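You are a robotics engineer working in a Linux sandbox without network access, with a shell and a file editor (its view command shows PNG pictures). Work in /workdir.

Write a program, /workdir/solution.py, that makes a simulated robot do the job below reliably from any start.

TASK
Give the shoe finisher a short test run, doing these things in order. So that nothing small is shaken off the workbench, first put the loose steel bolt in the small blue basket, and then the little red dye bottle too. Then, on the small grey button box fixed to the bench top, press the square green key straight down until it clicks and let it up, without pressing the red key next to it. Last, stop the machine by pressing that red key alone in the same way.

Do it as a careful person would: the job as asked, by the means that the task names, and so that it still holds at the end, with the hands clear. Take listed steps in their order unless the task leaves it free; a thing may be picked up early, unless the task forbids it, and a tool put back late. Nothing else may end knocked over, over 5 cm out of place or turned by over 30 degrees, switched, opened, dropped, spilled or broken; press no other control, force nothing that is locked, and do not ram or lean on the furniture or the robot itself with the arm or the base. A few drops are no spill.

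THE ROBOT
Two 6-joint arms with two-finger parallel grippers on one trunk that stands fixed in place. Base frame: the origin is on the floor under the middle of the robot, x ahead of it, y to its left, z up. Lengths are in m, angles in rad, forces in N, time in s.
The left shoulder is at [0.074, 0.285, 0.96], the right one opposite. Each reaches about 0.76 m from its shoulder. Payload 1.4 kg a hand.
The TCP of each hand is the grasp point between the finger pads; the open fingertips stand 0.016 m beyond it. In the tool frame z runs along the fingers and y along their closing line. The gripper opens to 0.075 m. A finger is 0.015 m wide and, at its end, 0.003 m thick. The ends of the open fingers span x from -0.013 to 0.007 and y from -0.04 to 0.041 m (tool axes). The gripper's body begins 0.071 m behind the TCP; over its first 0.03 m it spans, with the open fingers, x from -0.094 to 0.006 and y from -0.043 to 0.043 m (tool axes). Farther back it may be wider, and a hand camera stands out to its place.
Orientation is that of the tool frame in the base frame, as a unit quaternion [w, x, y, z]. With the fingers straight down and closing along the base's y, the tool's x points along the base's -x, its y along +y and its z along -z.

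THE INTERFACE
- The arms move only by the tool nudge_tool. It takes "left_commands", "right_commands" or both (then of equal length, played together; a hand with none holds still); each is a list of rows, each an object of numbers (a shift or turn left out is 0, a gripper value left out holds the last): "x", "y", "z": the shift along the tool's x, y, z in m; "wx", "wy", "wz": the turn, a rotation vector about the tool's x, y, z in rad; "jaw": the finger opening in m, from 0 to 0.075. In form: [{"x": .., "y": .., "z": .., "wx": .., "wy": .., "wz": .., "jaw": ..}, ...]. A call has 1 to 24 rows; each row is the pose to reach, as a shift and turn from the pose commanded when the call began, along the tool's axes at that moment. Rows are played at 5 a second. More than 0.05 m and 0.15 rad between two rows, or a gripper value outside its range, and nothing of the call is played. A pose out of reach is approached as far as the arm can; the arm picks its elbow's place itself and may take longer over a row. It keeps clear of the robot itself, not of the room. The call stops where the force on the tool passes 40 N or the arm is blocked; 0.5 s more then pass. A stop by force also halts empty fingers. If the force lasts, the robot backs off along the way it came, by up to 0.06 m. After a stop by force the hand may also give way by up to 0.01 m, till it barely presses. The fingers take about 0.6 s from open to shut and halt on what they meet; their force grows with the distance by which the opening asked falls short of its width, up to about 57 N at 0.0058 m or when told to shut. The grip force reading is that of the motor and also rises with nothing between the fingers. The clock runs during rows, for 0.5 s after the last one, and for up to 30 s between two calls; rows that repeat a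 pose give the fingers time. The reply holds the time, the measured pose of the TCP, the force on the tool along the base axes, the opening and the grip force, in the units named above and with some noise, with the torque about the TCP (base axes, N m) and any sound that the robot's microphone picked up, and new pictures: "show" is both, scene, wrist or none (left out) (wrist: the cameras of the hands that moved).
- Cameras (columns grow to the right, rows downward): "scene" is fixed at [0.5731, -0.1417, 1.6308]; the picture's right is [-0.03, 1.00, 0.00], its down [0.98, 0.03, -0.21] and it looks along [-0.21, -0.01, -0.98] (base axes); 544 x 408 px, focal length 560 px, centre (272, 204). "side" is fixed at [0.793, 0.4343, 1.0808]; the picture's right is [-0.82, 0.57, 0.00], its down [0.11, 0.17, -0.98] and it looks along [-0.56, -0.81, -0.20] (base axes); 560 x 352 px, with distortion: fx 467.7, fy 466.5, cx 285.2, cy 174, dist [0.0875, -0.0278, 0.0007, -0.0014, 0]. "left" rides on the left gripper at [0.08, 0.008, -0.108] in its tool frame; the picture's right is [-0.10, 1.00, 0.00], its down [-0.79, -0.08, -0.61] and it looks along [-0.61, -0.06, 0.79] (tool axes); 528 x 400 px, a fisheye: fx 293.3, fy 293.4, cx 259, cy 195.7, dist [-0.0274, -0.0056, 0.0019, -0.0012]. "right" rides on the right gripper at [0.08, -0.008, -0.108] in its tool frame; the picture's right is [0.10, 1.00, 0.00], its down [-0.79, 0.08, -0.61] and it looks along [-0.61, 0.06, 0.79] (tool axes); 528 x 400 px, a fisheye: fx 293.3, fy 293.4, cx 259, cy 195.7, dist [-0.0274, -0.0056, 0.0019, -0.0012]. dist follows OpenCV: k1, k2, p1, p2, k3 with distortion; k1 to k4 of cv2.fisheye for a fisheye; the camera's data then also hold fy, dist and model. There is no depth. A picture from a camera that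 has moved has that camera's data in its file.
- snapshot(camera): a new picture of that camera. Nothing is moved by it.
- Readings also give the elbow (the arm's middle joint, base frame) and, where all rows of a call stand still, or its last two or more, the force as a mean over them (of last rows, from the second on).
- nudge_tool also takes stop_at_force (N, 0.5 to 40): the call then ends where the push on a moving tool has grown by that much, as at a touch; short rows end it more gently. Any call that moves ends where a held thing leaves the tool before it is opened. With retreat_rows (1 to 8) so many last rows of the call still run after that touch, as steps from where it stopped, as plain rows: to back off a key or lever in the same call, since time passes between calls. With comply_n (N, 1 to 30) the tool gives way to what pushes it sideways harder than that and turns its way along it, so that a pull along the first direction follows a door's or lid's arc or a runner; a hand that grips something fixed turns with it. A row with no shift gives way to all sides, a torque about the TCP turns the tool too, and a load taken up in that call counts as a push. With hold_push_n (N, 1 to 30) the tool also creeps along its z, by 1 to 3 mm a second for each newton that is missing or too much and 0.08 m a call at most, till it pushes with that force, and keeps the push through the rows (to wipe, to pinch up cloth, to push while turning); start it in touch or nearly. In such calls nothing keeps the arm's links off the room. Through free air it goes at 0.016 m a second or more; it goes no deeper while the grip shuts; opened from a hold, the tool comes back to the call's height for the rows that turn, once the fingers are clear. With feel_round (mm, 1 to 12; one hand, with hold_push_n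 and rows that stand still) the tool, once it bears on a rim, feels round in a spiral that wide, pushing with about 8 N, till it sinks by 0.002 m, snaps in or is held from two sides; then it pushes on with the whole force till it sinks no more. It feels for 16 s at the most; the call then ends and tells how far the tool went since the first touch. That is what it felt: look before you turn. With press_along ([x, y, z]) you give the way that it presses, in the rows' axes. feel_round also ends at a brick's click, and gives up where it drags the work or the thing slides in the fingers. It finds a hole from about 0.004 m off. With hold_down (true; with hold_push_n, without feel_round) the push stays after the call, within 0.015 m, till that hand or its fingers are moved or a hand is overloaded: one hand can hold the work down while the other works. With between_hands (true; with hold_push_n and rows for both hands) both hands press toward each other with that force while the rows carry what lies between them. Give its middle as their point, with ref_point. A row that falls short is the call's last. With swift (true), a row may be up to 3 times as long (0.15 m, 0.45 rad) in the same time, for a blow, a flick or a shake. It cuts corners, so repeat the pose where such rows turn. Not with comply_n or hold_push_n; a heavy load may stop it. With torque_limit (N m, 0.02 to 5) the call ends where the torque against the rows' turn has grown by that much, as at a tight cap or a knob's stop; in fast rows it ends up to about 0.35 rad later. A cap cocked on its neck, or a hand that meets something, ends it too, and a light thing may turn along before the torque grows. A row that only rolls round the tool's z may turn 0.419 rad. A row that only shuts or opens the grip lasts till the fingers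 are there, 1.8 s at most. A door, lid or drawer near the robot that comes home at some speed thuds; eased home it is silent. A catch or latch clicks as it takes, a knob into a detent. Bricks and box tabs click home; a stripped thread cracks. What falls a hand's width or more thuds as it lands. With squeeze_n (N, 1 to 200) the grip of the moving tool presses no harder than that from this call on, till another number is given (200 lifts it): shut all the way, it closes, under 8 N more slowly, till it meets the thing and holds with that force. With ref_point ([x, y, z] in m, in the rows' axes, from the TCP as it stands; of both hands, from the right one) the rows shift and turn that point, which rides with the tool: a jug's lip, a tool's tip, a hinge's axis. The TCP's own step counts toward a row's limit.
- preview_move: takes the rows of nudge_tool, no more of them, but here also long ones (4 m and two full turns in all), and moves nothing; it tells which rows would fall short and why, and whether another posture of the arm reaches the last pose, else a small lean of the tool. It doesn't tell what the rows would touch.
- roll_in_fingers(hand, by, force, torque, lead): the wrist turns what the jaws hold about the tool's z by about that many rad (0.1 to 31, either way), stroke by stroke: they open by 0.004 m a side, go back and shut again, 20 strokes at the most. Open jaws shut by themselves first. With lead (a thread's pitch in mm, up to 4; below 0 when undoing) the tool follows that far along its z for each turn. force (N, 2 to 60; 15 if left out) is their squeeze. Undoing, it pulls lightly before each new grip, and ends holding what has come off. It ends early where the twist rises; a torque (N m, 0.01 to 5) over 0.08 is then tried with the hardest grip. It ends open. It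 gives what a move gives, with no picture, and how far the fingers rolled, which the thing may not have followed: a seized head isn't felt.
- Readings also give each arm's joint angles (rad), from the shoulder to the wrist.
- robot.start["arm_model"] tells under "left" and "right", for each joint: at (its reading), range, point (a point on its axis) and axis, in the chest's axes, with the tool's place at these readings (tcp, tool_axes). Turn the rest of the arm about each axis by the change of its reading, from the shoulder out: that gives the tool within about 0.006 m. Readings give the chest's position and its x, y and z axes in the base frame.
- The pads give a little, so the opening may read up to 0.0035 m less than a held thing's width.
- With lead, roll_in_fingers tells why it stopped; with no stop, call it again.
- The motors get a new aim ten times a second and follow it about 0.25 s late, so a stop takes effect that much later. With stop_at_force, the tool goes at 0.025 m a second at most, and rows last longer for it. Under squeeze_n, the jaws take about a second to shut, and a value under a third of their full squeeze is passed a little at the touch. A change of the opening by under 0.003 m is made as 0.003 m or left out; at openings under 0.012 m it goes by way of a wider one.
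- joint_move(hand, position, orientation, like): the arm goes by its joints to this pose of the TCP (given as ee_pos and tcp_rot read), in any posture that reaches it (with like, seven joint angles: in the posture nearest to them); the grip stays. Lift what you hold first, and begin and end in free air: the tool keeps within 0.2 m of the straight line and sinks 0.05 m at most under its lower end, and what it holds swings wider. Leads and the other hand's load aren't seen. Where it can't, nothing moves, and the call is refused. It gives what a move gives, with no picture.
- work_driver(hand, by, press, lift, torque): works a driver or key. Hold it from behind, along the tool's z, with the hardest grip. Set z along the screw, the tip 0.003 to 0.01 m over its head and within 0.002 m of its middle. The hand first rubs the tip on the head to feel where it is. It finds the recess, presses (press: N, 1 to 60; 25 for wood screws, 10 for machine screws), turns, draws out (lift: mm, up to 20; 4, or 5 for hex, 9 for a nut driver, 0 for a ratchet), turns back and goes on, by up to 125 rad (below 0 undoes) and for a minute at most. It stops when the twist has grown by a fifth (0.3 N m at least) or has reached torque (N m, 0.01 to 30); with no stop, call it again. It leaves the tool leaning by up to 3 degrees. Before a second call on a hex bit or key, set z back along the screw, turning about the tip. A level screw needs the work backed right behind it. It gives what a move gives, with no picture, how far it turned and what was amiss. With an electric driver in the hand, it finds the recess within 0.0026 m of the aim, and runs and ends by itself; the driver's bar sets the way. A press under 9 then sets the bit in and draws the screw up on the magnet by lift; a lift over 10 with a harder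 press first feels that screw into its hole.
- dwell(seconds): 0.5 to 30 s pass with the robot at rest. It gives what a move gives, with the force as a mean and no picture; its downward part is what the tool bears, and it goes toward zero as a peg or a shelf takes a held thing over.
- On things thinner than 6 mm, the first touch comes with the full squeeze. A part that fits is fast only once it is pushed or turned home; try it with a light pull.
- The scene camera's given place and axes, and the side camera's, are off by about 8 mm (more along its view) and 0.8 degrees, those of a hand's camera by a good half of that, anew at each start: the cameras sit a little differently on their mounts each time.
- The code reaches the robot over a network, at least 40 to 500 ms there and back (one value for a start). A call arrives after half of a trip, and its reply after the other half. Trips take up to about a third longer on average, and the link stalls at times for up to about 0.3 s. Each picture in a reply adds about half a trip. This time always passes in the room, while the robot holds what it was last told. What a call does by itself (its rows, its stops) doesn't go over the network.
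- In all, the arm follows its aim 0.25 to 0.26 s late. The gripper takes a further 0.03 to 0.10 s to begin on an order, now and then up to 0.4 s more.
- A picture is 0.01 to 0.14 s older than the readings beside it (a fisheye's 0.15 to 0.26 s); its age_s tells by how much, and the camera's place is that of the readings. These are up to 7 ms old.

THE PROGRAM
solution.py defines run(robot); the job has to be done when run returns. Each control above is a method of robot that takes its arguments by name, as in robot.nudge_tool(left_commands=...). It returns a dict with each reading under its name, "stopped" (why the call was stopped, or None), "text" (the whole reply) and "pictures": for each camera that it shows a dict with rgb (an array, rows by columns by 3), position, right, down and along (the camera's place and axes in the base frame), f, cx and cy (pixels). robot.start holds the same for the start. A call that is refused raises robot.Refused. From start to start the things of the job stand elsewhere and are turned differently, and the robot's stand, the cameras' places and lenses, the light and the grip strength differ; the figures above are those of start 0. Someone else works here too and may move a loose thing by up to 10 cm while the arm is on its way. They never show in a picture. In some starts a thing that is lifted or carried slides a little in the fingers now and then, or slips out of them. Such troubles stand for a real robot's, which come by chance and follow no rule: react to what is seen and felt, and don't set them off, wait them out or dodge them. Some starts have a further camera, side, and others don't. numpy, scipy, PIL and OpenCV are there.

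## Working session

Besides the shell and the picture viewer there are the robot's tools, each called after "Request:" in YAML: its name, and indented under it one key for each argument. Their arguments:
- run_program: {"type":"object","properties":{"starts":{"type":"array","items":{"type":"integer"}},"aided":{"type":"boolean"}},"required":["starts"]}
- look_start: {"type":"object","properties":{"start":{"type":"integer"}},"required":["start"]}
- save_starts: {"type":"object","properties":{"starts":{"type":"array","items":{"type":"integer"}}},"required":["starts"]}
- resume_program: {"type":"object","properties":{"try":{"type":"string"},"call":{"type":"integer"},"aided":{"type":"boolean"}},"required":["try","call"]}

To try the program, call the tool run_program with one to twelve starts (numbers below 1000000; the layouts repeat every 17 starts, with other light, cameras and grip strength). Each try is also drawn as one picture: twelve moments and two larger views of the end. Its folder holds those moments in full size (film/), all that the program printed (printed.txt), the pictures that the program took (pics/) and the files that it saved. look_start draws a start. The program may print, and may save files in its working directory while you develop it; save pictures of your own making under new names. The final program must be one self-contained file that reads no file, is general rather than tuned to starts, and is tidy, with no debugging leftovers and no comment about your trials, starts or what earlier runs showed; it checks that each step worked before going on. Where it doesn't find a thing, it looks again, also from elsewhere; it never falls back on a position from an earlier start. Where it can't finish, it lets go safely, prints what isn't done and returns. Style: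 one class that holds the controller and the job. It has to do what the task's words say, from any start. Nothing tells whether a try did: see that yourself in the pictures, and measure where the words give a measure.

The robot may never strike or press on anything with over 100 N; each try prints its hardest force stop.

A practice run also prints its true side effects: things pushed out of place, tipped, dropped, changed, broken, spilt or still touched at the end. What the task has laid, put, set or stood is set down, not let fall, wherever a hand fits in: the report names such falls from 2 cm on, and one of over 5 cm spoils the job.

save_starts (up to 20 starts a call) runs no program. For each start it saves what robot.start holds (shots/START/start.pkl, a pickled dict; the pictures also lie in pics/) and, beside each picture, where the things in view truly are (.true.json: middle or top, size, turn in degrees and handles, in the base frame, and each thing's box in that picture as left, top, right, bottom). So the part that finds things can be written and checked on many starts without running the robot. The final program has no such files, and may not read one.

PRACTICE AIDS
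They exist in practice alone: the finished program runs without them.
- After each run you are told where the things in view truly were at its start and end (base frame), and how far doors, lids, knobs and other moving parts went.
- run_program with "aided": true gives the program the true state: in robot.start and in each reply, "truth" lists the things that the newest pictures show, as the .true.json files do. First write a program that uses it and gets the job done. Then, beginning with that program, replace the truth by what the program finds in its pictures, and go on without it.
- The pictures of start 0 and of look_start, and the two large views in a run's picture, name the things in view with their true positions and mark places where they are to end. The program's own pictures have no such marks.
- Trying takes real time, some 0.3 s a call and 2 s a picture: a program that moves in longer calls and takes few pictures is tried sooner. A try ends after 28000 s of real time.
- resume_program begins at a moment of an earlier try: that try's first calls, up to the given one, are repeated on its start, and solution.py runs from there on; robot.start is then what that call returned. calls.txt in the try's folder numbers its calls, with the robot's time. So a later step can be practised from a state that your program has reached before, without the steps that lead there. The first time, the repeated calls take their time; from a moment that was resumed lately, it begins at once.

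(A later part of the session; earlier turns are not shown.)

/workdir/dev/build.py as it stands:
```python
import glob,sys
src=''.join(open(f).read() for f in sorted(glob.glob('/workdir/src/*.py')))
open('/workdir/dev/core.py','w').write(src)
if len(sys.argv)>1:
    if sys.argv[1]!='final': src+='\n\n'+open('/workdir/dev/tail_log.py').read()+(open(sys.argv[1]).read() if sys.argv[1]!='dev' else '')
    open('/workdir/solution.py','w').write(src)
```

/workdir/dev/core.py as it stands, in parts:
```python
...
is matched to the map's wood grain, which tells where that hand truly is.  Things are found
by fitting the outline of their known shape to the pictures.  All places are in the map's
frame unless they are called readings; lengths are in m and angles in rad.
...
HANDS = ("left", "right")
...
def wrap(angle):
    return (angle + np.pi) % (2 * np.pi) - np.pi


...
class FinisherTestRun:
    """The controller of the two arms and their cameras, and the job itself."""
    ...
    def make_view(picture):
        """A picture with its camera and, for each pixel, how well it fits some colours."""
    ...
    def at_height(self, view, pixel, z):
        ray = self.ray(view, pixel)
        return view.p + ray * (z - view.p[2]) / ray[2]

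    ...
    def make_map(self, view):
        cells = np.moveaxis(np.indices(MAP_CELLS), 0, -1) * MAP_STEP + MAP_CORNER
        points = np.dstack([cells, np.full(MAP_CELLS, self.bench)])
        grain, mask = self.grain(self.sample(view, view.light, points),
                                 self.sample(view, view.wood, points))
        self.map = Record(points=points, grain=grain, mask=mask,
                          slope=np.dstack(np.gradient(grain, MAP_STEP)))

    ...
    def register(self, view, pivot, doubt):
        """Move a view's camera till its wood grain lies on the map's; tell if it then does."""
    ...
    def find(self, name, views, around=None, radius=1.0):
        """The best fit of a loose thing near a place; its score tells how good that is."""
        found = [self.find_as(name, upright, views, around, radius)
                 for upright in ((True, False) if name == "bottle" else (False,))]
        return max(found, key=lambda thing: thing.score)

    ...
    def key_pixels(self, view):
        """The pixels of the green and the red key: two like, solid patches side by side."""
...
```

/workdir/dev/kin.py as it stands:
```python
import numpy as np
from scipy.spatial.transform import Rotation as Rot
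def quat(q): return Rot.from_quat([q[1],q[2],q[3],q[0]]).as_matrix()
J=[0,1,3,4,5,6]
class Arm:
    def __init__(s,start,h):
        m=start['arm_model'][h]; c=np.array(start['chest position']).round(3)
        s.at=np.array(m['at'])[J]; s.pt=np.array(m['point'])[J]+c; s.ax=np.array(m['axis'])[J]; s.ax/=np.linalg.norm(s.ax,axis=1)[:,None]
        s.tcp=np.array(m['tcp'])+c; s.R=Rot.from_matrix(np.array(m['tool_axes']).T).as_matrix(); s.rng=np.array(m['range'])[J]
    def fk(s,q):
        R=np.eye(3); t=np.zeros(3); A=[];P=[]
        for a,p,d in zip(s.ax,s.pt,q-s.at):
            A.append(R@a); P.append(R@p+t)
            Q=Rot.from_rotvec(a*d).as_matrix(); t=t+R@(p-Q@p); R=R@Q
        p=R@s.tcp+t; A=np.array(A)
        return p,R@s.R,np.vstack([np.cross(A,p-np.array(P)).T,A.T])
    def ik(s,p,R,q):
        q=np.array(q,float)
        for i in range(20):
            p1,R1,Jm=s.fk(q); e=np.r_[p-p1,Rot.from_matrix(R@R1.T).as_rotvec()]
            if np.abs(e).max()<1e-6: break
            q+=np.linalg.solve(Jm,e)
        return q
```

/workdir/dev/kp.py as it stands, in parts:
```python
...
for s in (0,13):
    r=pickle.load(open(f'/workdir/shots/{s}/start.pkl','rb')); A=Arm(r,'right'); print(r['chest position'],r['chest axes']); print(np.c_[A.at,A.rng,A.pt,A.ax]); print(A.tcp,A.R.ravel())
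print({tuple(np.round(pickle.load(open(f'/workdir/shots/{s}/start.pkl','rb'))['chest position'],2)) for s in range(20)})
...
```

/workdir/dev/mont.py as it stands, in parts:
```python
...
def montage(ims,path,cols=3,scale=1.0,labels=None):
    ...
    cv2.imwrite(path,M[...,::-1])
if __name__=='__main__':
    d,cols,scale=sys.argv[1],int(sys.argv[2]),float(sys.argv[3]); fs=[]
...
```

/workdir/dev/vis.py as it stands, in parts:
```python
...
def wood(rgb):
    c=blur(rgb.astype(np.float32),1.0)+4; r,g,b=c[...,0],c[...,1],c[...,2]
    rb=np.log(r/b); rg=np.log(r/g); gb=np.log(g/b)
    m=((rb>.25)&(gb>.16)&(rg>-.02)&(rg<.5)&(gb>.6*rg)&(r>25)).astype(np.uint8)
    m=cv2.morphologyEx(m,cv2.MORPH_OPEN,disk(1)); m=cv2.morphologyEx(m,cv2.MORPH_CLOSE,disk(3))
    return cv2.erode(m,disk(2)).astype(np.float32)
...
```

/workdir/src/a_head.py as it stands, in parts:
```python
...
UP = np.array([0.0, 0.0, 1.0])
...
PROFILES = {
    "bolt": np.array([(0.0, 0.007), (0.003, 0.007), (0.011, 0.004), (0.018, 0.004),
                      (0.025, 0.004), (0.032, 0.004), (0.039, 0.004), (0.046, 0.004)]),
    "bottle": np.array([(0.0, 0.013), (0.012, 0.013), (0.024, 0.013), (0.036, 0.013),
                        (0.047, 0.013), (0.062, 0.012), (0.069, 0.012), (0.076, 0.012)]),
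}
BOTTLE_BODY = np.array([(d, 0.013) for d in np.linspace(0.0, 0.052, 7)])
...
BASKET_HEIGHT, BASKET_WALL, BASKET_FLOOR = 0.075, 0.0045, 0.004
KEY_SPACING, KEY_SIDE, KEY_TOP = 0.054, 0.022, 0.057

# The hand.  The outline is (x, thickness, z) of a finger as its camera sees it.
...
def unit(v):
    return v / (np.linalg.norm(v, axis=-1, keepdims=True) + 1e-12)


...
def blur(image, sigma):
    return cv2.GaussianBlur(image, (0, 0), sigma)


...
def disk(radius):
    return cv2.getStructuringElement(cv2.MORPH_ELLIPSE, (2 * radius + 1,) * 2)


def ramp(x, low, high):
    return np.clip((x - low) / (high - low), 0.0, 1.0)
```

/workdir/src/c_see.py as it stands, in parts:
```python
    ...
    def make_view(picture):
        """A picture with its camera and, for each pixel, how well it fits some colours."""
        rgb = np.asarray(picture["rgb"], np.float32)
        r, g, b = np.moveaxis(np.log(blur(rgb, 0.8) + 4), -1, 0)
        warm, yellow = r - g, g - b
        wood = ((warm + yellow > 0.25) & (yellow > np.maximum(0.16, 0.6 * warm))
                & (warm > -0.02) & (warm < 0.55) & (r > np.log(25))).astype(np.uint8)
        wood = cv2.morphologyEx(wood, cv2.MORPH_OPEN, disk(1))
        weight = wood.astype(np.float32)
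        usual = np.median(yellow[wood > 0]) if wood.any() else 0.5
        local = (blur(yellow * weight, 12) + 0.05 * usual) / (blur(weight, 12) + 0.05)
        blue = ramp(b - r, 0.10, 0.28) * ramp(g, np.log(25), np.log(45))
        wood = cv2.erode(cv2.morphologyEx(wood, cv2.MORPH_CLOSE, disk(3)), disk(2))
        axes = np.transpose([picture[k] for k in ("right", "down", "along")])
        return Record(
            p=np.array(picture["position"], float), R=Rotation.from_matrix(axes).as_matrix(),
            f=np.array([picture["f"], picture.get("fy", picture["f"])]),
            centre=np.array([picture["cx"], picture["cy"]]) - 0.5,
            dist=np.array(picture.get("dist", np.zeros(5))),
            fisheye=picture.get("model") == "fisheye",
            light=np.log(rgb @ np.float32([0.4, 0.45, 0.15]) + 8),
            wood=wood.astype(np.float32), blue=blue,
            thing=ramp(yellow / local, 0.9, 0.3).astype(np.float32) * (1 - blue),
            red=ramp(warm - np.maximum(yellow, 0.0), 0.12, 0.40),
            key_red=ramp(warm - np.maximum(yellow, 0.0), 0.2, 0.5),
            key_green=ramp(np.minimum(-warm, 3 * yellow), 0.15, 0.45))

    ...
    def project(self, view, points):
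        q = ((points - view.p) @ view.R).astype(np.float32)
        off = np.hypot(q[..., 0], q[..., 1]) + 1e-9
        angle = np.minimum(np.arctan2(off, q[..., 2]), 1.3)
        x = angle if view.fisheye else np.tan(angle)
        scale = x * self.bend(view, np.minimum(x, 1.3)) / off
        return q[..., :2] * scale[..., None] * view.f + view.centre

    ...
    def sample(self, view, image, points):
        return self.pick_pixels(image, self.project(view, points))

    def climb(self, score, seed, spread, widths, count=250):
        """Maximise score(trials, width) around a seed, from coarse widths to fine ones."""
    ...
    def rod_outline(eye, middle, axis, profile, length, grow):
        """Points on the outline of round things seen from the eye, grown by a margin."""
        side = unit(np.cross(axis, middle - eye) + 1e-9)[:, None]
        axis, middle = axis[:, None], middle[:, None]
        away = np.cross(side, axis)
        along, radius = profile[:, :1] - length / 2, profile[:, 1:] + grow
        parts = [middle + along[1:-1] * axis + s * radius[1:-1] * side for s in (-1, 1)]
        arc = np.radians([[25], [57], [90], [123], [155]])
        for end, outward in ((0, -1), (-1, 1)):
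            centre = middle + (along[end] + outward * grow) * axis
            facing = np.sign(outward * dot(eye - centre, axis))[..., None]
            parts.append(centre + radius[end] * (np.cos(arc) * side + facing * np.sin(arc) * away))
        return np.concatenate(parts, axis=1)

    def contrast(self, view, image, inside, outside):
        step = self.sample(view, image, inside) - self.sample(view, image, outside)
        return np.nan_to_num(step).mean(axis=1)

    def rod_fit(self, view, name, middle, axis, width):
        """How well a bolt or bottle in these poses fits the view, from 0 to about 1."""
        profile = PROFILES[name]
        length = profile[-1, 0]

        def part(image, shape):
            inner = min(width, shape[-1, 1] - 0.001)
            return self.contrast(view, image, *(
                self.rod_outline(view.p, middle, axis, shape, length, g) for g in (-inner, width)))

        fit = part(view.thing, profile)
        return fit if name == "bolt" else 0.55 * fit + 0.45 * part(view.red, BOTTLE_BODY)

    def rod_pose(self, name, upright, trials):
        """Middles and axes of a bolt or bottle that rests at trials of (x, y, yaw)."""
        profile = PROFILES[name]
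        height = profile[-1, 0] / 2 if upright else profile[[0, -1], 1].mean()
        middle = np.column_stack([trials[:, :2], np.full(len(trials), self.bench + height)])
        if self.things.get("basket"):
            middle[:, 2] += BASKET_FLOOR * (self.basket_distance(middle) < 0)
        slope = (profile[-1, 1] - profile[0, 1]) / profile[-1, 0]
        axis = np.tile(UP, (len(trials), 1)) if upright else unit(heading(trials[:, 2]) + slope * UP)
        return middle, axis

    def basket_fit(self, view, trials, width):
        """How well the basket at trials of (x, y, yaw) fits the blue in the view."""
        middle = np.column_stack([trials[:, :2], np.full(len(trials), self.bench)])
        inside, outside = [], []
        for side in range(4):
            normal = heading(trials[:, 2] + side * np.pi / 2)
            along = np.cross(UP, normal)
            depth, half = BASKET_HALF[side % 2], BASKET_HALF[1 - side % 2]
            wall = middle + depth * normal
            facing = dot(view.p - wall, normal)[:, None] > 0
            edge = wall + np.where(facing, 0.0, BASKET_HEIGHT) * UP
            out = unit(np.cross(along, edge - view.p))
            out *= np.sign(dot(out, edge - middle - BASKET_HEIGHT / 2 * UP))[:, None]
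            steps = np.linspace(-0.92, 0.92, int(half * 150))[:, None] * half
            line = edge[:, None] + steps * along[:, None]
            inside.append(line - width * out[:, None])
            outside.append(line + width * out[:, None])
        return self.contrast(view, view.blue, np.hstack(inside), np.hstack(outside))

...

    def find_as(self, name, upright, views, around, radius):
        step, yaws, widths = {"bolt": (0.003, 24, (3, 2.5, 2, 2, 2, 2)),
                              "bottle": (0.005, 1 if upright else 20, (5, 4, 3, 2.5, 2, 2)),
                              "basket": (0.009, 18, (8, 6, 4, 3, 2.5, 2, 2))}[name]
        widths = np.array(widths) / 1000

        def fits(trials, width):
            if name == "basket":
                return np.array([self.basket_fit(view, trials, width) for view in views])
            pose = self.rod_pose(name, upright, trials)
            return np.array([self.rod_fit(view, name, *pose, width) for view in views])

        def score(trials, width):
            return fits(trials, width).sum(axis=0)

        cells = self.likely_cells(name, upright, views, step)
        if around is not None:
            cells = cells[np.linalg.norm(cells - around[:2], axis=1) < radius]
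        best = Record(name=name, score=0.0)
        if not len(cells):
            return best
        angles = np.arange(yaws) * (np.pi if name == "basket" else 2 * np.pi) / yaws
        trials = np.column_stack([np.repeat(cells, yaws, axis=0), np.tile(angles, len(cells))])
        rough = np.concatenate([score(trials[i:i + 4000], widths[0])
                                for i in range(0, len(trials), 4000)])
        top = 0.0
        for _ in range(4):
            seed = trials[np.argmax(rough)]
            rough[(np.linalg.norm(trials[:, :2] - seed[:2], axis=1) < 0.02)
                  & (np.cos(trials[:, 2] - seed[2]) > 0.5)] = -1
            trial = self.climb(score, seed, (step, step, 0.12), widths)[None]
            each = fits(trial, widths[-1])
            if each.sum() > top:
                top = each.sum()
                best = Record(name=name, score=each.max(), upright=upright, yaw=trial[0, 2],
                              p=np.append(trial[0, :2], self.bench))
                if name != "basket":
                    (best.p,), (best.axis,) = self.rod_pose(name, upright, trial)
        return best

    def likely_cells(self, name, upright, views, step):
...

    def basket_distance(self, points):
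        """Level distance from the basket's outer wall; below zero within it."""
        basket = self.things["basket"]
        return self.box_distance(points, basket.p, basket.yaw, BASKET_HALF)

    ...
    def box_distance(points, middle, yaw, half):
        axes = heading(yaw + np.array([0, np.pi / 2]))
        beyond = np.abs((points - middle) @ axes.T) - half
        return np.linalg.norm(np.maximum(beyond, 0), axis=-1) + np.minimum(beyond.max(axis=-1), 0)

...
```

```bash
cd /workdir && cat > dev/kp2.py <<'EOF'
import pickle,sys; sys.path.insert(0,'/workdir/dev')
from kin import *
np.set_printoptions(linewidth=200,suppress=True,precision=3)
def orient(yaw,pitch=0.,roll=0.):
    return (Rot.from_euler('z',yaw)*Rot.from_euler('x',roll)*Rot.from_euler('y',np.pi-pitch)).as_matrix()
L=pickle.load(open('/workdir/runs/002_start0/log.pkl','rb')); A=Arm(L[0][1],'right'); h='right'
R=orient(np.radians(15),np.radians(30))
for (tag,rep),y in zip([l for l in L if l[0]=='press'],(-.093,-.147)):
    q=np.array(rep[h+'_joint angles'])[J]; p,R1,Jm=A.fk(q)
    e=np.r_[np.array([.609,y,.785])-rep[h+'_ee_pos'],Rot.from_matrix(R@quat(rep[h+'_tcp_rot']).T).as_rotvec()]
    print(e,np.linalg.solve(Jm,e),'lever',-Jm[2], 'radial lever',Jm[0]*np.cos(q[0])+Jm[1]*np.sin(q[0]))
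EOF
python dev/kp2.py; grep -n -A14 '^press' runs/002_start0/printed.txt | cut -c1-250 | head -60
```

```text
[-0.005 -0.001 -0.023 -0.006  0.017 -0.005] [ 0.002  0.021  0.046 -0.048  0.003  0.007] lever [-0.     0.571  0.335  0.086 -0.004 -0.   ] radial lever [ 0.005 -0.151 -0.269 -0.229 -0.002  0.004]
[-0.005 -0.001 -0.026 -0.008  0.027 -0.001] [ 0.001  0.036  0.03  -0.037  0.002  0.002] lever [-0.     0.555  0.333  0.088 -0.    -0.   ] radial lever [ 0.    -0.149 -0.291 -0.228 -0.     0.   ]
141:press t 61.1 err mm [ 4.5  0.5 22.9] deg [ 0.3 -1.   0.3] F [3.8, 1.7, 8.3] gap 0.0 0.0 stop None {'heard': 'click'}
142-t: 61.1
143-left_ee_pos: [0.2379, 0.4191, 0.9979]
144-left_tcp_rot: [-0.005, 0.002, 1.0, 0.0]
145-left_wrist_force: [0.7, -0.2, -0.4]
146-left_torque: [-0.02, 0.0, 0.04]
147-left_finger_gap: 0.0751
148-left_grip_force: 0.0
149-left_joint angles: [-0.49, -0.068, 0.0, 1.822, 1.396, 1.576, -0.492]
150-left_elbow: [0.0618, 0.301, 1.2231]
151-right_ee_pos: [0.6135, -0.0925, 0.8079]
152-right_tcp_rot: [0.265, -0.128, 0.955, 0.036]
153-right_wrist_force: [3.8, 1.7, 8.3]
154-right_torque: [-0.04, 0.09, -0.05]
155-right_finger_gap: 0.0
--
208:press t 71.4 err mm [ 5.4  0.9 26.4] deg [ 0.5 -1.5  0.1] F [-5.8, -1.6, 4.7] gap 0.0 0.1 stop None {}
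209-t: 71.4
210-left_ee_pos: [0.2379, 0.4191, 0.9979]
211-left_tcp_rot: [-0.005, 0.002, 1.0, 0.0]
212-left_wrist_force: [0.6, -0.4, 0.2]
213-left_torque: [0.01, 0.01, 0.01]
214-left_finger_gap: 0.0751
215-left_grip_force: 0.0
216-left_joint angles: [-0.49, -0.068, 0.0, 1.822, 1.396, 1.576, -0.492]
217-left_elbow: [0.0618, 0.301, 1.2231]
218-right_ee_pos: [0.6144, -0.1461, 0.8114]
219-right_tcp_rot: [0.27, -0.126, 0.954, 0.036]
220-right_wrist_force: [-5.8, -1.6, 4.7]
221-right_torque: [-0.05, 0.05, -0.04]
222-right_finger_gap: 0.0
```

```bash
cd /workdir
cat > dev/tsee.py <<'EOF'
import pickle,sys,time,json,glob; sys.path.insert(0,'/workdir/dev')
from core import *
from kin import quat
np.set_printoptions(linewidth=200,suppress=True,precision=0)
def truth(s):
    return {t['name']:t for f in glob.glob(f'/workdir/shots/{s}/pics/*.true.json') for t in json.load(open(f))['things']}
NM={'bolt':'bolt','bottle':'small dye bottle','basket':'small basket'}
def blank():
    J=FinisherTestRun.__new__(FinisherTestRun); J.things={}; J.random=np.random.default_rng(0); J.bench=.74; J.keys=None; J.rejected=[]; return J
if __name__=='__main__':
  for s in map(int,sys.argv[1:]) if len(sys.argv)>1 else range(20):
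    r=pickle.load(open(f'/workdir/shots/{s}/start.pkl','rb')); T=truth(s); J=blank()
    v=J.make_view(r['pictures']['scene']); k=J.key_pixels(v); o=f'{s:2d} '; t0=time.time()
    g,rd=[J.at_height(v,u,.7935) for u in k]; J.bench=v.p[2]-(v.p[2]-.7935)*.054/np.linalg.norm(g-rd)-.0535
    g,rd=[J.at_height(v,u,J.bench+.0535) for u in k]; off=(g-T['green bench button']['centre'])[:2]; J.keys={'green':g,'red':rd}
    J.make_map(v); views=[v]; o+=f'{J.bench:.3f}'
    for h in HANDS:
        w=J.make_view(r['pictures'][h]); p0=w.p.copy(); ok=J.register(w,np.array(r[h+'_ee_pos']),np.repeat([.015,.06],3))
        o+=f' {getattr(w,"likeness",0):.2f}{"" if ok else "!"} {1e3*(w.p-p0)[2]:3.0f}'
        if ok: views.append(w)
    for n in ('basket','bolt','bottle'):
        f=J.find(n,views); t=T[NM[n]]; o+=f' | {n} {f.score:.2f} {1e3*((f.p-t["centre"])[:2]-off)} '+(f'{np.degrees(wrap(2*(f.yaw-np.radians(t["yaw"]+90)))/2 if n=="basket" else wrap(f.yaw-np.radians(t["yaw"]+90))):.0f}' if n!='bottle' else str(f.upright)[0])
        if n!='basket':
            lc=J.likely_cells; J.likely_cells=lambda *a:(lambda c:c[np.linalg.norm(c-f.p[:2],axis=1)>.05])(lc(*a)); f2=J.find(n,views); del J.likely_cells; o+=f' (2nd {f2.score:.2f})'
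    print(o,'%.1fs'%(time.time()-t0))
EOF
python dev/build.py && python dev/tsee.py
```

```text
 0 0.749 0.72  11 0.77   7 | basket 0.75 [ 0. -3.] -0 | bolt 0.78 [-0. -2.] -1 (2nd 0.46) | bottle 0.45 [ 2. -1.] T (2nd 0.34) 21.3s
 1 0.749 0.81   5 0.85  16 | basket 0.85 [ 0. -2.] 0 | bolt 0.85 [ 2. -0.] 2 (2nd 0.38) | bottle 0.46 [24. 21.] F (2nd 0.38) 21.3s
 2 0.740 0.70  -7 0.89  -6 | basket 0.60 [-0.  1.] 1 | bolt 0.50 [-289.  -42.] 51 (2nd 0.47) | bottle 0.47 [16. 22.] F (2nd 0.22) 22.6s
 3 0.743 0.77   3 0.87  -5 | basket 0.94 [-1.  1.] 0 | bolt 0.51 [5. 5.] -6 (2nd 0.42) | bottle 0.40 [2. 1.] T (2nd 0.25) 20.2s
 4 0.745 0.72  10 0.78   9 | basket 0.94 [-0. -0.] -1 | bolt 0.68 [1. 3.] -1 (2nd 0.40) | bottle 0.43 [ 23. -18.] F (2nd 0.34) 19.4s
 5 0.744 0.70   1 0.79  10 | basket 0.72 [-1. -1.] 0 | bolt 0.89 [ 2. -0.] -0 (2nd 0.55) | bottle 0.43 [ 146. -271.] F (2nd 0.40) 14.4s
 6 0.737 0.79 -15 0.80   5 | basket 0.72 [ 0. -3.] 0 | bolt 0.86 [0. 0.] -1 (2nd 0.54) | bottle 0.37 [ 246. -295.] F (2nd 0.31) 18.6s
 7 0.739 0.66  -6 0.76  -0 | basket 0.81 [1. 1.] -2 | bolt 0.77 [3. 1.] 0 (2nd 0.55) | bottle 0.37 [ 118. -294.] F (2nd 0.25) 20.8s
 8 0.724 0.91 -19 0.84 -18 | basket 0.64 [1. 2.] 0 | bolt 0.91 [1. 1.] -2 (2nd 0.37) | bottle 0.45 [21. 22.] F (2nd 0.31) 20.7s
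 9 0.722 0.84 -19 0.84 -20 | basket 0.40 [6. 2.] -1 | bolt 0.86 [ 1. -0.] 1 (2nd 0.60) | bottle 0.49 [1. 2.] T (2nd 0.25) 22.3s
10 0.752 0.67   2 0.86  15 | basket 0.81 [ 3. -3.] 1 | bolt 0.76 [ 1. -5.] 1 (2nd 0.43) | bottle 0.47 [ 2. -4.] T (2nd 0.22) 17.4s
11 0.746 0.78   3 0.82   7 | basket 0.51 [-0. -1.] 0 | bolt 0.80 [4. 2.] -0 (2nd 0.47) | bottle 0.43 [1. 2.] T (2nd 0.21) 19.9s
12 0.735 0.77 -13 0.83 -12 | basket 0.43 [ 3. -2.] 1 | bolt 0.84 [ 3. -1.] 1 (2nd 0.50) | bottle 0.42 [ 2. -1.] T (2nd 0.35) 21.3s
13 0.754 0.80  17 0.00! -10 | basket 0.78 [ 1. -0.] 0 | bolt 0.68 [-0. -2.] -1 (2nd 0.53) | bottle 0.49 [2. 1.] T (2nd 0.35) 11.1s
14 0.755 0.71   9 0.82   7 | basket 0.33 [6. 1.] 2 | bolt 0.90 [ 3. -6.] 1 (2nd 0.50) | bottle 0.41 [22. 17.] F (2nd 0.32) 20.6s
15 0.752 0.84  20 0.74   7 | basket 0.57 [ 4. -2.] -0 | bolt 0.82 [ 1. -1.] 0 (2nd 0.41) | bottle 0.35 [1. 0.] T (2nd 0.31) 21.7s
16 0.724 0.83 -12 0.87 -23 | basket 0.77 [2. 1.] -1 | bolt 0.89 [1. 2.] -0 (2nd 0.41) | bottle 0.39 [  47. -176.] T (2nd 0.34) 20.2s
17 0.742 0.78   7 0.75   1 | basket 0.78 [ 3. -5.] 0 | bolt 0.75 [ 2. -3.] 0 (2nd 0.42) | bottle 0.44 [ 2. -3.] T (2nd 0.35) 19.6s
18 0.744 0.69   1 0.85   4 | basket 0.95 [-0. -2.] 1 | bolt 0.75 [ 1. -0.] 0 (2nd 0.45) | bottle 0.49 [0. 1.] T (2nd 0.30) 17.9s
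19 0.741 0.71  -0 0.84  -8 | basket 0.63 [-0. -3.] -1 | bolt 0.51 [-136.  -96.] 39 (2nd 0.51) | bottle 0.44 [-0.  1.] T (2nd 0.21) 20.3s
```

```bash
cd /workdir && cat > dev/feat.py <<'EOF'
import sys; sys.path.insert(0,'/workdir/dev')
from tsee import *; from mont import montage
ims=[];lab=[]
for s in map(int,sys.argv[1:]):
    r=pickle.load(open(f'/workdir/shots/{s}/start.pkl','rb')); T=truth(s); J=blank()
    for c in ('scene','right'):
        v=J.make_view(r['pictures'][c]); rgb=r['pictures'][c]['rgb']
        tj={t['name']:t for t in json.load(open(f'/workdir/shots/{s}/pics/000_{c}.true.json'))['things']}
        F=(255*np.dstack([v.red,v.thing*.6,v.blue])).astype(np.uint8)
        for n in ('small dye bottle','bolt'):
            b=tj.get(n,{}).get('box',[100,100,110,110]); cx,cy=(b[0]+b[2])/2,(b[1]+b[3])/2
            for im in (rgb,F): ims.append(cv2.resize(cv2.getRectSubPix(im,(52,52),(cx,cy)),None,fx=3,fy=3,interpolation=cv2.INTER_CUBIC)); lab.append(f'{s}{c[0]}')
montage(ims,'/workdir/view/m.png',8,1,lab)
EOF
python dev/feat.py 2 3 6 7 14 19
```

```text
(no output)
```

View /workdir/view/m.png

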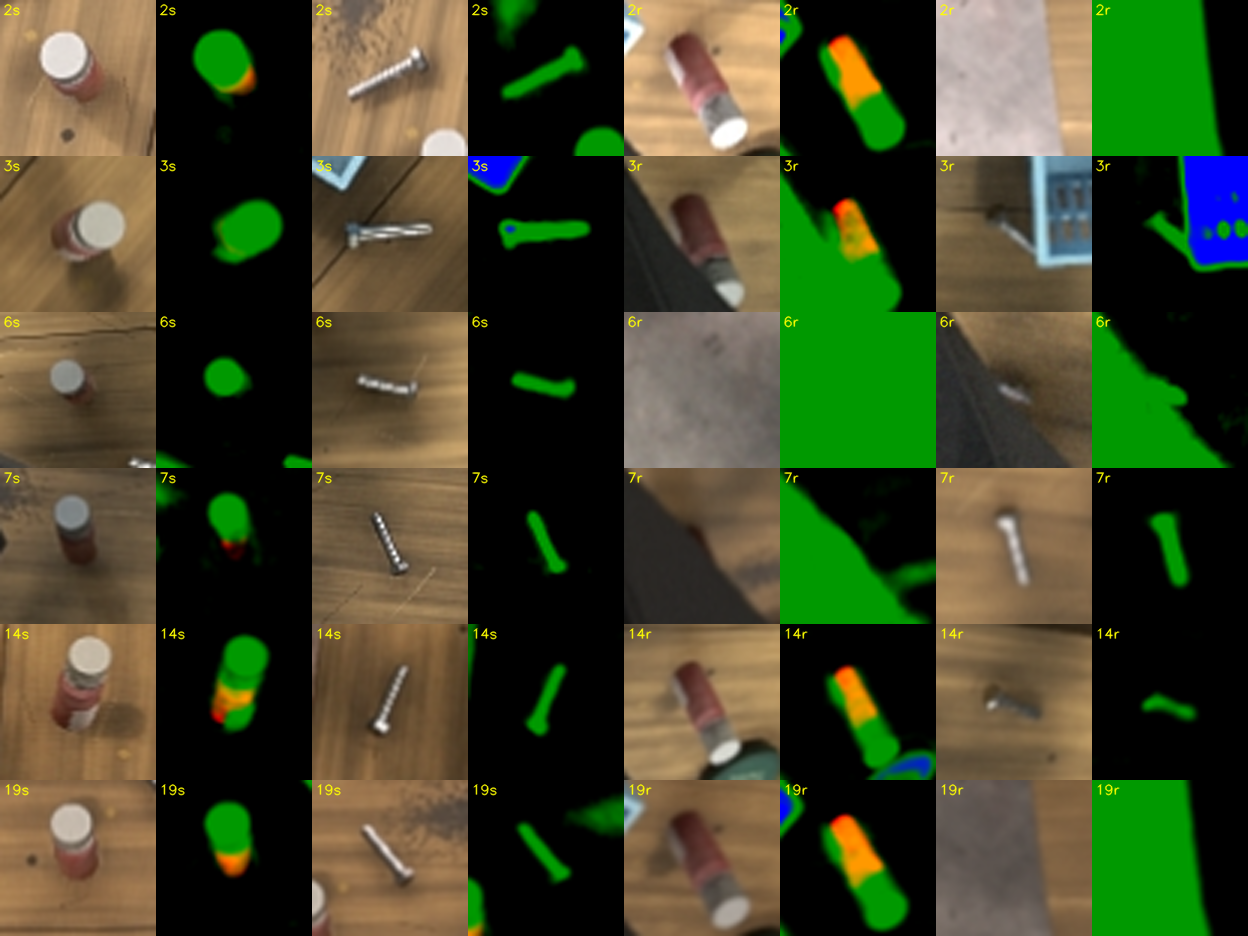

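```bash
cd /workdir && python - <<'EOF'
s=open('src/c_see.py').read()
a=s.index("        weight = wood.astype(np.float32)\n"); b=s.index("        blue = ramp(b - r")
s=s[:a]+'''        weight = wood.astype(np.float32)
        wood_warm, wood_yellow = (
            (blur(c * weight, 12) + 0.05 * (np.median(c[wood > 0]) if wood.any() else 0.4))
            / (blur(weight, 12) + 0.05) for c in (warm, yellow))
        red = ramp(warm - np.maximum(yellow, 0.0) * wood_warm / wood_yellow, 0.10, 0.30)
'''+s[b:]
s=s.replace('''            thing=ramp(yellow / local, 0.9, 0.3).astype(np.float32) * (1 - blue),
            red=ramp(warm - np.maximum(yellow, 0.0), 0.12, 0.40),
''','''            thing=np.maximum(red, ramp(yellow / wood_yellow, 0.9, 0.3) * (1 - blue)), red=red,
''')
a=s.index("    def contrast("); b=s.index("    def rod_pose(")
s=s[:a]+'''    def contrast(self, view, image, inside, outside):
        """The step across an outline; its weakest third counts more, as it must be closed."""
        step = np.nan_to_num(self.sample(view, image, inside) - self.sample(view, image, outside))
        weakest = np.sort(step, axis=1)[:, :step.shape[1] // 3]
        return 0.7 * step.mean(axis=1) + 0.3 * np.maximum(weakest, 0).mean(axis=1)

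    @staticmethod
    def margin(view, points, width):
        """The width, widened by the blur of the view at these points."""
        return np.hypot(width, 1.8 * np.linalg.norm(points[0] - view.p) / view.f[0])

    def rod_fit(self, view, name, middle, axis, width):
        """How well a bolt or bottle in these poses fits the view, from 0 to about 1."""
        profile, width = PROFILES[name], self.margin(view, middle, width)
        length, inner = profile[-1, 0], min(width, profile[-1, 1] - 0.001)

        def part(image, shape):
            return self.contrast(view, image, *(
                self.rod_outline(view.p, middle, axis, shape, length, g) for g in (-inner, width)))

        fit = part(view.thing, profile)
        return fit if name == "bolt" else 0.75 * fit + 0.35 * part(view.red, BOTTLE_BODY)

'''+s[b:]
s=s.replace('''        inside, outside = [], []
        for side''','''        inside, outside, width = [], [], self.margin(view, middle, width)
        for side''')
s=s.replace('''        away = np.cross(side, axis)
''','''        axis, middle, side = (v.astype(np.float32) for v in (axis, middle, side))
        away = np.cross(side, axis)
''') if 0 else s
a=s.index("    def find_as("); b=s.index("    def basket_distance(")
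s=s[:a]+'''    def find_as(self, name, upright, views, around, radius):
        step, yaws, widths = {"bolt": (0.003, 20, (3, 2.5, 2, 1.5, 1.5, 1.5)),
                              "bottle": (0.005, 1 if upright else 16, (5, 4, 3, 2, 1.5, 1.5)),
                              "basket": (0.009, 15, (8, 6, 4, 3, 2, 2, 2))}[name]
        widths = np.array(widths) / 1000

        def fits(trials, width):
            if name == "basket":
                return np.array([self.basket_fit(view, trials, width) for view in views])
            pose = self.rod_pose(name, upright, trials)
            return np.array([self.rod_fit(view, name, *pose, width) for view in views])

        def score(trials, width):
            each = fits(trials, width)
            return (each * np.abs(each)).sum(axis=0)

        best, top = Record(name=name, score=0.0), 0.0
        cells = self.likely_cells(name, upright, views, step, around, radius)
        if not len(cells):
            return best
        angles = np.arange(yaws) * (np.pi if name == "basket" else 2 * np.pi) / yaws
        trials = np.column_stack([np.repeat(cells, yaws, axis=0), np.tile(angles, len(cells))])
        rough = score(trials, widths[0])
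        for _ in range(4):
            seed = trials[np.argmax(rough)]
            trial = self.climb(score, seed, (step, step, 0.12), widths, count=150)[None]
            fit = score(trial, widths[-1])[0]
            if fit > top:
                top = fit
                best = Record(name=name, score=fits(trial, widths[-1]).max(), upright=upright,
                              yaw=trial[0, 2], p=np.append(trial[0, :2], self.bench))
                if name != "basket":
                    (best.p,), (best.axis,) = self.rod_pose(name, upright, trial)
            rough[(np.linalg.norm(trials[:, :2] - seed[:2], axis=1) < 0.02)
                  & (np.cos(trials[:, 2] - seed[2]) > 0.5)] = -1
            if rough.max() < 0.3 * top:
                break
        return best

    def likely_cells(self, name, upright, views, step, around, radius):
        """The free places near a given one where the views show most of the thing's colour."""
        cells = np.moveaxis(np.mgrid[0.15:0.78:step, -0.65:0.65:step], 0, -1)
        height = {"bolt": 0.005, "bottle": 0.06 if upright else 0.013, "basket": 0.04}[name]
        points = np.dstack([cells, np.full(cells.shape[:2], self.bench + height)])
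        likely = np.zeros(cells.shape[:2])
        for view in views:
            shown = self.sample(view, view.blue if name == "basket" else view.thing, points)
            shown = np.nan_to_num(shown, nan=0.0 if name == "basket" else 0.5)
            if name == "basket":
                spot = blur(shown, 0.02 / step)
            else:
                size = PROFILES[name][-1, 1] / step
                spot = blur(shown, 0.6 * size) - cv2.morphologyEx(
                    shown, cv2.MORPH_OPEN, disk(int(2 * size) + 1))
            steep = view.p[2] - points[..., 2] > 0.3 * np.linalg.norm(points - view.p, axis=-1)
            likely += steep * np.maximum(spot, 0) ** 2
        if around is not None:
            distance = np.linalg.norm(cells - around[:2], axis=-1)
            likely = (likely + (distance < 0.011)) * (distance < radius)
        for place in self.rejected:
            likely *= np.linalg.norm(cells - place[:2], axis=-1) > 0.02
        if self.keys:
            for middle, yaw, half, _ in self.fixtures():
                likely *= self.box_distance(points, middle, yaw, half) > 0
        order = np.argsort(-likely.ravel())[:min(300, np.sum(likely > 0.05))]
        return cells.reshape(-1, 2)[order]

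    def fixtures(self):
        """The button box, its conduit and the isolator panel as (middle, yaw, half, height)."""
        red = self.keys["red"]
        along = unit(red - self.keys["green"])
        away = np.cross(UP, along)
        away *= np.sign(away @ red)
        yaw = np.arctan2(along[1], along[0])
        return [(red + a * along + b * away, yaw, np.array(half), height)
                for a, b, half, height in FIXTURES]

'''+s[b:]
open('src/c_see.py','w').write(s)
s=open('src/a_head.py').read()
s=s.replace('''KEY_SPACING, KEY_SIDE, KEY_TOP = 0.054, 0.022, 0.057
''','''KEY_SPACING, KEY_SIDE, KEY_MIDDLE, KEY_TOP = 0.054, 0.022, 0.0535, 0.057
# The machine's parts: place from the red key (along the keys, across), half sizes, height.
FIXTURES = ((-0.027, 0.010, (0.050, 0.031), 0.050), (0.07, 0.015, (0.05, 0.010), 0.030),
            (0.16, 0.085, (0.042, 0.105), 0.150), (0.105, 0.036, (0.018, 0.025), 0.125))
''')
open('src/a_head.py','w').write(s)
s=open('dev/tsee.py').read()
s=s.replace("lc=J.likely_cells; J.likely_cells=lambda *a:(lambda c:c[np.linalg.norm(c-f.p[:2],axis=1)>.05])(lc(*a)); f2=J.find(n,views); del J.likely_cells;","J.rejected=[f.p+[a,b,0] for a in (-.025,0,.025) for b in (-.025,0,.025)]; f2=J.find(n,views); J.rejected=[];")
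s=s.replace("for h in HANDS:\n","for h in HANDS if not os.environ.get('S') else ():\n").replace("import pickle,","import os,pickle,")
open('dev/tsee.py','w').write(s)
EOF
python dev/build.py && (S=1 python dev/tsee.py > /tmp/a.txt & python dev/tsee.py > /tmp/b.txt; wait; cat /tmp/a.txt /tmp/b.txt)
```

```text
 0 0.749 | basket 0.90 [ 1. -3.] -1 | bolt 0.93 [-3. -2.] -1 (2nd 0.72) | bottle 0.78 [ 1. -0.] T (2nd 0.32) 0.8s
 1 0.749 | basket 0.38 [ 1. -1.] -2 | bolt 0.97 [1. 1.] 0 (2nd 0.49) | bottle 0.73 [1. 1.] T (2nd 0.44) 0.7s
 2 0.740 | basket 0.86 [-2.  2.] 0 | bolt 0.98 [-2.  2.] -0 (2nd 0.74) | bottle 0.78 [-1. -1.] T (2nd 0.31) 0.6s
 3 0.743 | basket 0.57 [-2.  1.] 0 | bolt 0.95 [-3.  0.] -5 (2nd 0.56) | bottle 0.71 [2. 3.] T (2nd 0.51) 0.7s
 4 0.745 | basket 1.00 [-1. -0.] -1 | bolt 0.92 [1. 2.] -1 (2nd 0.56) | bottle 0.79 [2. 2.] T (2nd 0.46) 0.6s
 5 0.744 | basket 0.89 [ 0. -1.] -0 | bolt 0.99 [ 2. -0.] -1 (2nd 0.61) | bottle 0.69 [3. 1.] T (2nd 0.41) 0.6s
 6 0.737 | basket 0.91 [-1. -3.] 1 | bolt 0.94 [0. 2.] 1 (2nd 0.70) | bottle 0.66 [3. 3.] T (2nd 0.44) 0.9s
 7 0.739 | basket 0.89 [1. 0.] -2 | bolt 0.93 [3. 0.] 1 (2nd 0.62) | bottle 0.68 [4. 1.] T (2nd 0.43) 0.6s
 8 0.724 | basket 0.98 [-1.  2.] 1 | bolt 0.94 [-1.  1.] -3 (2nd 0.61) | bottle 0.77 [1. 2.] T (2nd 0.36) 0.6s
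 9 0.722 | basket 0.26 [-3. -2.] -2 | bolt 0.99 [ 0. -0.] 0 (2nd 0.81) | bottle 0.77 [1. 2.] T (2nd 0.35) 0.8s
10 0.752 | basket 0.75 [ 4. -2.] 0 | bolt 0.90 [ 1. -4.] 3 (2nd 0.58) | bottle 0.82 [-1. -3.] T (2nd 0.31) 0.6s
11 0.746 | basket 0.73 [0. 2.] -0 | bolt 0.73 [3. 2.] -2 (2nd 0.68) | bottle 0.75 [1. 2.] T (2nd 0.34) 0.6s
12 0.735 | basket 0.79 [2. 1.] 0 | bolt 0.96 [ 3. -1.] 2 (2nd 0.73) | bottle 0.78 [ 1. -0.] T (2nd 0.40) 0.8s
13 0.754 | basket 0.99 [0. 0.] -1 | bolt 0.88 [-1. -1.] -1 (2nd 0.80) | bottle 0.77 [2. 3.] T (2nd 0.48) 0.6s
14 0.755 | basket 0.43 [-0. -4.] 1 | bolt 0.97 [ 3. -6.] 2 (2nd 0.69) | bottle 0.82 [-2. -5.] T (2nd 0.27) 0.6s
15 0.752 | basket 0.47 [5. 1.] 1 | bolt 0.98 [ 0. -1.] 2 (2nd 0.72) | bottle 0.59 [2. 1.] T (2nd 0.42) 0.7s
16 0.724 | basket 0.88 [-1. -1.] -0 | bolt 0.90 [1. 3.] -0 (2nd 0.62) | bottle 0.68 [2. 3.] T (2nd 0.42) 0.7s
17 0.742 | basket 0.98 [ 4. -4.] 1 | bolt 0.95 [ 0. -3.] 1 (2nd 0.56) | bottle 0.73 [ 2. -4.] T (2nd 0.35) 0.6s
18 0.744 | basket 0.78 [-1. -1.] 1 | bolt 0.95 [-0. -0.] 1 (2nd 0.55) | bottle 0.79 [0. 0.] T (2nd 0.33) 0.6s
19 0.741 | basket 0.79 [-1. -1.] 0 | bolt 0.94 [-1. -0.] 1 (2nd 0.67) | bottle 0.81 [-4.  0.] T (2nd 0.49) 0.7s
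 0 0.749 0.72  11 0.77   7 | basket 0.92 [ 1. -3.] -1 | bolt 0.93 [-1. -2.] -1 (2nd 0.56) | bottle 0.75 [31. 10.] F (2nd 0.72) 2.2s
 1 0.749 0.81   5 0.85  16 | basket 0.92 [-1. -1.] -1 | bolt 0.96 [2. 1.] 1 (2nd 0.73) | bottle 0.83 [ 1. -0.] T (2nd 0.44) 2.0s
 2 0.740 0.70  -7 0.89  -6 | basket 0.85 [-2.  2.] 0 | bolt 0.98 [-1.  2.] -0 (2nd 0.57) | bottle 0.86 [-3.  1.] T (2nd 0.58) 2.2s
 3 0.743 0.77   3 0.87  -5 | basket 1.00 [-2.  1.] 0 | bolt 0.95 [-3.  0.] -6 (2nd 0.77) | bottle 0.70 [1. 2.] T (2nd 0.35) 2.0s
 4 0.745 0.72  10 0.78   9 | basket 1.00 [0. 1.] -1 | bolt 0.87 [1. 2.] -0 (2nd 0.59) | bottle 0.78 [1. 1.] T (2nd 0.46) 2.1s
 5 0.744 0.70   1 0.79  10 | basket 0.87 [ 1. -0.] -0 | bolt 0.98 [ 2. -0.] -1 (2nd 0.60) | bottle 0.75 [2. 1.] T (2nd 0.33) 2.2s
 6 0.737 0.79 -15 0.80   5 | basket 0.86 [ 1. -3.] 0 | bolt 0.95 [0. 1.] -1 (2nd 0.54) | bottle 0.68 [27. -3.] F (2nd 0.44) 2.2s
 7 0.739 0.66  -6 0.76  -0 | basket 0.89 [2. 1.] -1 | bolt 0.92 [3. 1.] 0 (2nd 0.63) | bottle 0.66 [ 3. -1.] T (2nd 0.55) 1.9s
 8 0.724 0.91 -19 0.84 -18 | basket 0.96 [-0.  2.] 0 | bolt 0.95 [1. 1.] -2 (2nd 0.54) | bottle 0.87 [1. 2.] T (2nd 0.57) 1.9s
 9 0.722 0.84 -19 0.84 -20 | basket 0.39 [3. 1.] -0 | bolt 0.99 [ 0. -1.] 1 (2nd 0.69) | bottle 0.83 [1. 1.] T (2nd 0.26) 1.9s
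10 0.752 0.67   2 0.86  15 | basket 0.98 [ 4. -2.] 1 | bolt 0.87 [ 1. -5.] 2 (2nd 0.50) | bottle 0.82 [ 0. -4.] T (2nd 0.59) 1.9s
11 0.746 0.78   3 0.82   7 | basket 0.76 [1. 2.] -0 | bolt 0.90 [5. 2.] -1 (2nd 0.72) | bottle 0.74 [2. 1.] T (2nd 0.25) 1.8s
12 0.735 0.77 -13 0.83 -12 | basket 0.78 [2. 1.] -1 | bolt 0.96 [ 3. -1.] 0 (2nd 0.64) | bottle 0.77 [ 2. -2.] T (2nd 0.63) 1.8s
13 0.754 0.80  17 0.00! -10 | basket 0.99 [ 0. -0.] -0 | bolt 0.86 [-1. -1.] -0 (2nd 0.80) | bottle 0.84 [1. 1.] T (2nd 0.45) 1.4s
14 0.755 0.71   9 0.82   7 | basket 0.41 [4. 1.] 1 | bolt 0.98 [ 3. -6.] 2 (2nd 0.66) | bottle 0.83 [-2. -6.] T (2nd 0.64) 1.8s
15 0.752 0.84  20 0.74   7 | basket 0.75 [ 2. -2.] -1 | bolt 0.95 [ 1. -0.] 1 (2nd 0.72) | bottle 0.68 [28. -5.] F (2nd 0.42) 1.7s
16 0.724 0.83 -12 0.87 -23 | basket 0.84 [1. 0.] -1 | bolt 0.96 [1. 2.] -1 (2nd 0.63) | bottle 0.66 [2. 1.] T (2nd 0.42) 2.0s
17 0.742 0.78   7 0.75   1 | basket 0.97 [ 3. -5.] 0 | bolt 0.91 [ 2. -4.] -0 (2nd 0.61) | bottle 0.76 [ 2. -2.] T (2nd 0.72) 1.8s
18 0.744 0.69   1 0.85   4 | basket 1.00 [-0. -2.] 0 | bolt 0.92 [1. 0.] 0 (2nd 0.56) | bottle 0.78 [1. 0.] T (2nd 0.47) 1.9s
19 0.741 0.71  -0 0.84  -8 | basket 0.87 [-1. -2.] -0 | bolt 0.94 [-1. -0.] 1 (2nd 0.63) | bottle 0.85 [-4.  0.] T (2nd 0.58) 2.0s
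```

```bash
cd /workdir && cat > dev/cast.py <<'EOF'
import sys; sys.path.insert(0,'/workdir/dev')
from tsee import *; from mont import montage
np.set_printoptions(precision=2)
ims=[];lab=[]
for s in range(20):
    r=pickle.load(open(f'/workdir/shots/{s}/start.pkl','rb')); J=blank(); o=f'{s:2d}'
    for c in ('scene','right','left'):
        v=J.make_view(r['pictures'][c]); rgb=r['pictures'][c]['rgb']; L=np.log(blur(rgb.astype(np.float32),.8)+4); cool=L[...,2]-L[...,0]; warm=L[...,0]-L[...,1]
        tj={t['name']:t for t in json.load(open(f'/workdir/shots/{s}/pics/000_{c}.true.json'))['things']}
        o+=f' | w {np.median(cool[v.wood>0]):.2f}'
        for n,pc in (('small basket',[55,75,95]),('bottle cap',[90]),('bolt',[99])):
            if n in tj:
                b=tj[n]['box']; o+=f' {np.percentile(cool[b[1]:b[3]+1,b[0]:b[2]+1],pc)}'
        if c=='scene':
            k=J.key_pixels(v); J.keys=dict(zip(('green','red'),[J.at_height(v,u,.7935) for u in k])); f=J.find('bolt',[v]); J.rejected=[f.p+[a,b,0] for a in (-.025,0,.025) for b in (-.025,0,.025)]; f=J.find('bolt',[v]); u=J.project(v,f.p)
            ims.append(cv2.resize(cv2.getRectSubPix(rgb,(60,60),tuple(map(float,u))),None,fx=2,fy=2,interpolation=cv2.INTER_CUBIC)); lab.append(f'{s} {f.score:.2f}')
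    print(o)
montage(ims,'/workdir/view/m.png',10,1,lab)
EOF
python dev/cast.py
```

```text
 0 | w -0.60 [0.37 0.45 0.53] [-0.04] [-0.03] | w -0.55 [0.12 0.39 0.61] [-0.01] [-0.] | w -0.53 [0.35 0.41 0.55] [-0.01] [-0.02]
 1 | w -0.45 [0.37 0.54 0.65] [0.1] [0.05] | w -0.46 [0.47 0.53 0.69] [0.07] [0.16] | w -0.46 [0.41 0.48 0.6 ] [0.05] [-0.03]Traceback (most recent call last):
  File "/workdir/dev/cast.py", line 13, in <module>
    b=tj[n]['box']; o+=f' {np.percentile(cool[b[1]:b[3]+1,b[0]:b[2]+1],pc)}'
      ~~~~~^^^^^^^
KeyError: 'box'
```

View /workdir/view/m.png

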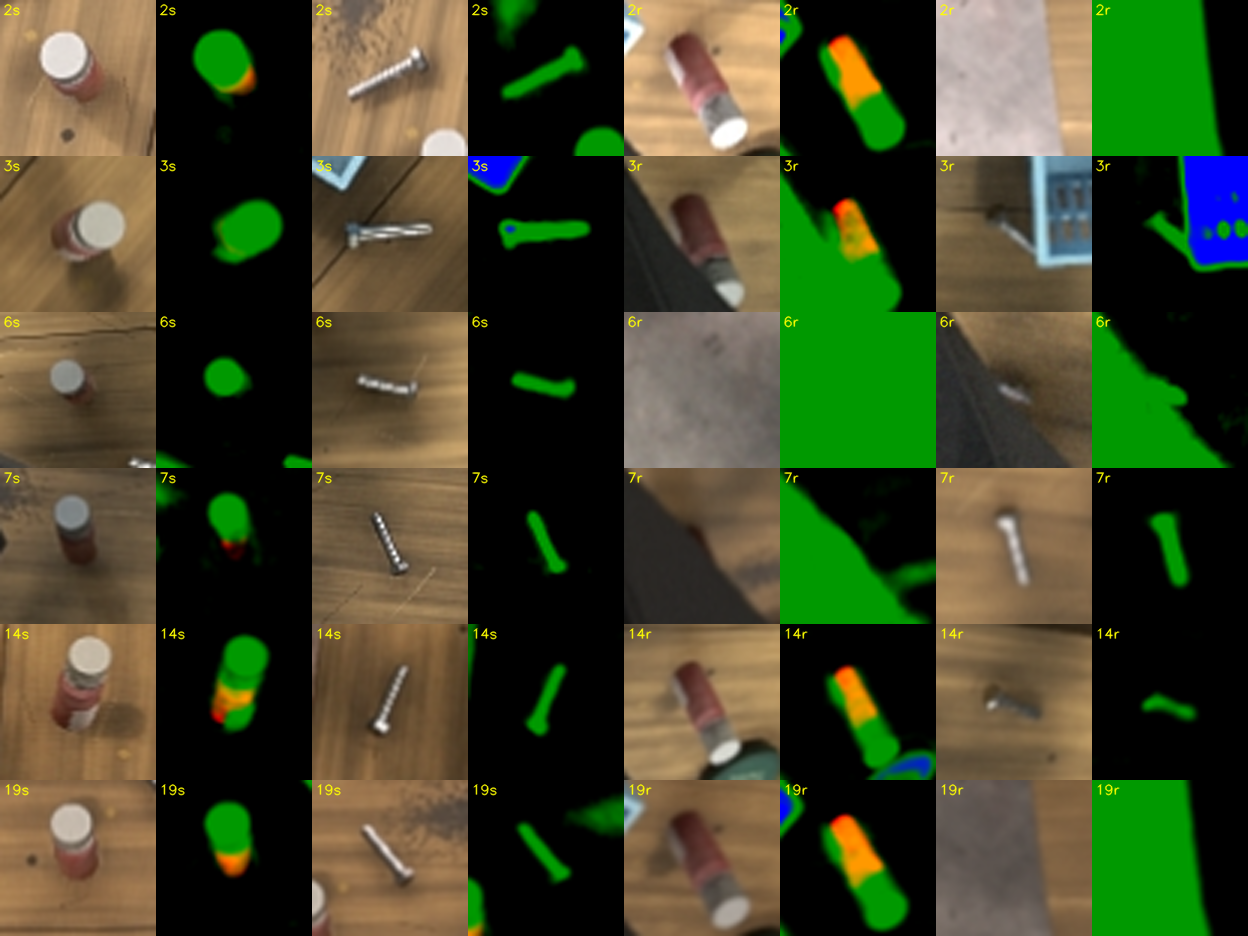

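```bash
cd /workdir && sed -i "s/if n in tj:/if 'box' in tj.get(n,{}):/" dev/cast.py && python dev/cast.py
```

```text
 0 | w -0.60 [0.37 0.45 0.53] [-0.04] [-0.03] | w -0.55 [0.12 0.39 0.61] [-0.01] [-0.] | w -0.53 [0.35 0.41 0.55] [-0.01] [-0.02]
 1 | w -0.45 [0.37 0.54 0.65] [0.1] [0.05] | w -0.46 [0.47 0.53 0.69] [0.07] [0.16] | w -0.46 [0.41 0.48 0.6 ] [0.05] [-0.03]
 2 | w -0.55 [0.24 0.38 0.48] [-0.05] [-0.08] | w -0.53 [-0.04  0.14  0.4 ] [-0.01] | w -0.49 [0.29 0.42 0.52]
 3 | w -0.64 [0.16 0.36 0.48] [-0.09] [0.18] | w -0.54 [0.43 0.48 0.62] [-0.01] [0.3] | w -0.62 [0.1  0.3  0.39] [-0.12]Traceback (most recent call last):
  File "/workdir/dev/cast.py", line 13, in <module>
    b=tj[n]['box']; o+=f' {np.percentile(cool[b[1]:b[3]+1,b[0]:b[2]+1],pc)}'
                           ~~~~~~~~~~~~~^^^^^^^^^^^^^^^^^^^^^^^^^^^^^^^^^^
    return _quantile_unchecked(
        a, q, axis, out, overwrite_input, method, keepdims, weights)
    return _ureduce(a,
                    func=_quantile_ureduce_func,
    ...<5 lines>...
                    overwrite_input=overwrite_input,
                    method=method)
    r = func(a, **kwargs)
    result = _quantile(arr,
                       quantiles=q,
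    ...<2 lines>...
                       out=out,
                       weights=wgt)
    slices_having_nans = np.isnan(arr[-1, ...])
                                  ~~~^^^^^^^^^
IndexError: index -1 is out of bounds for axis 0 with size 0
```

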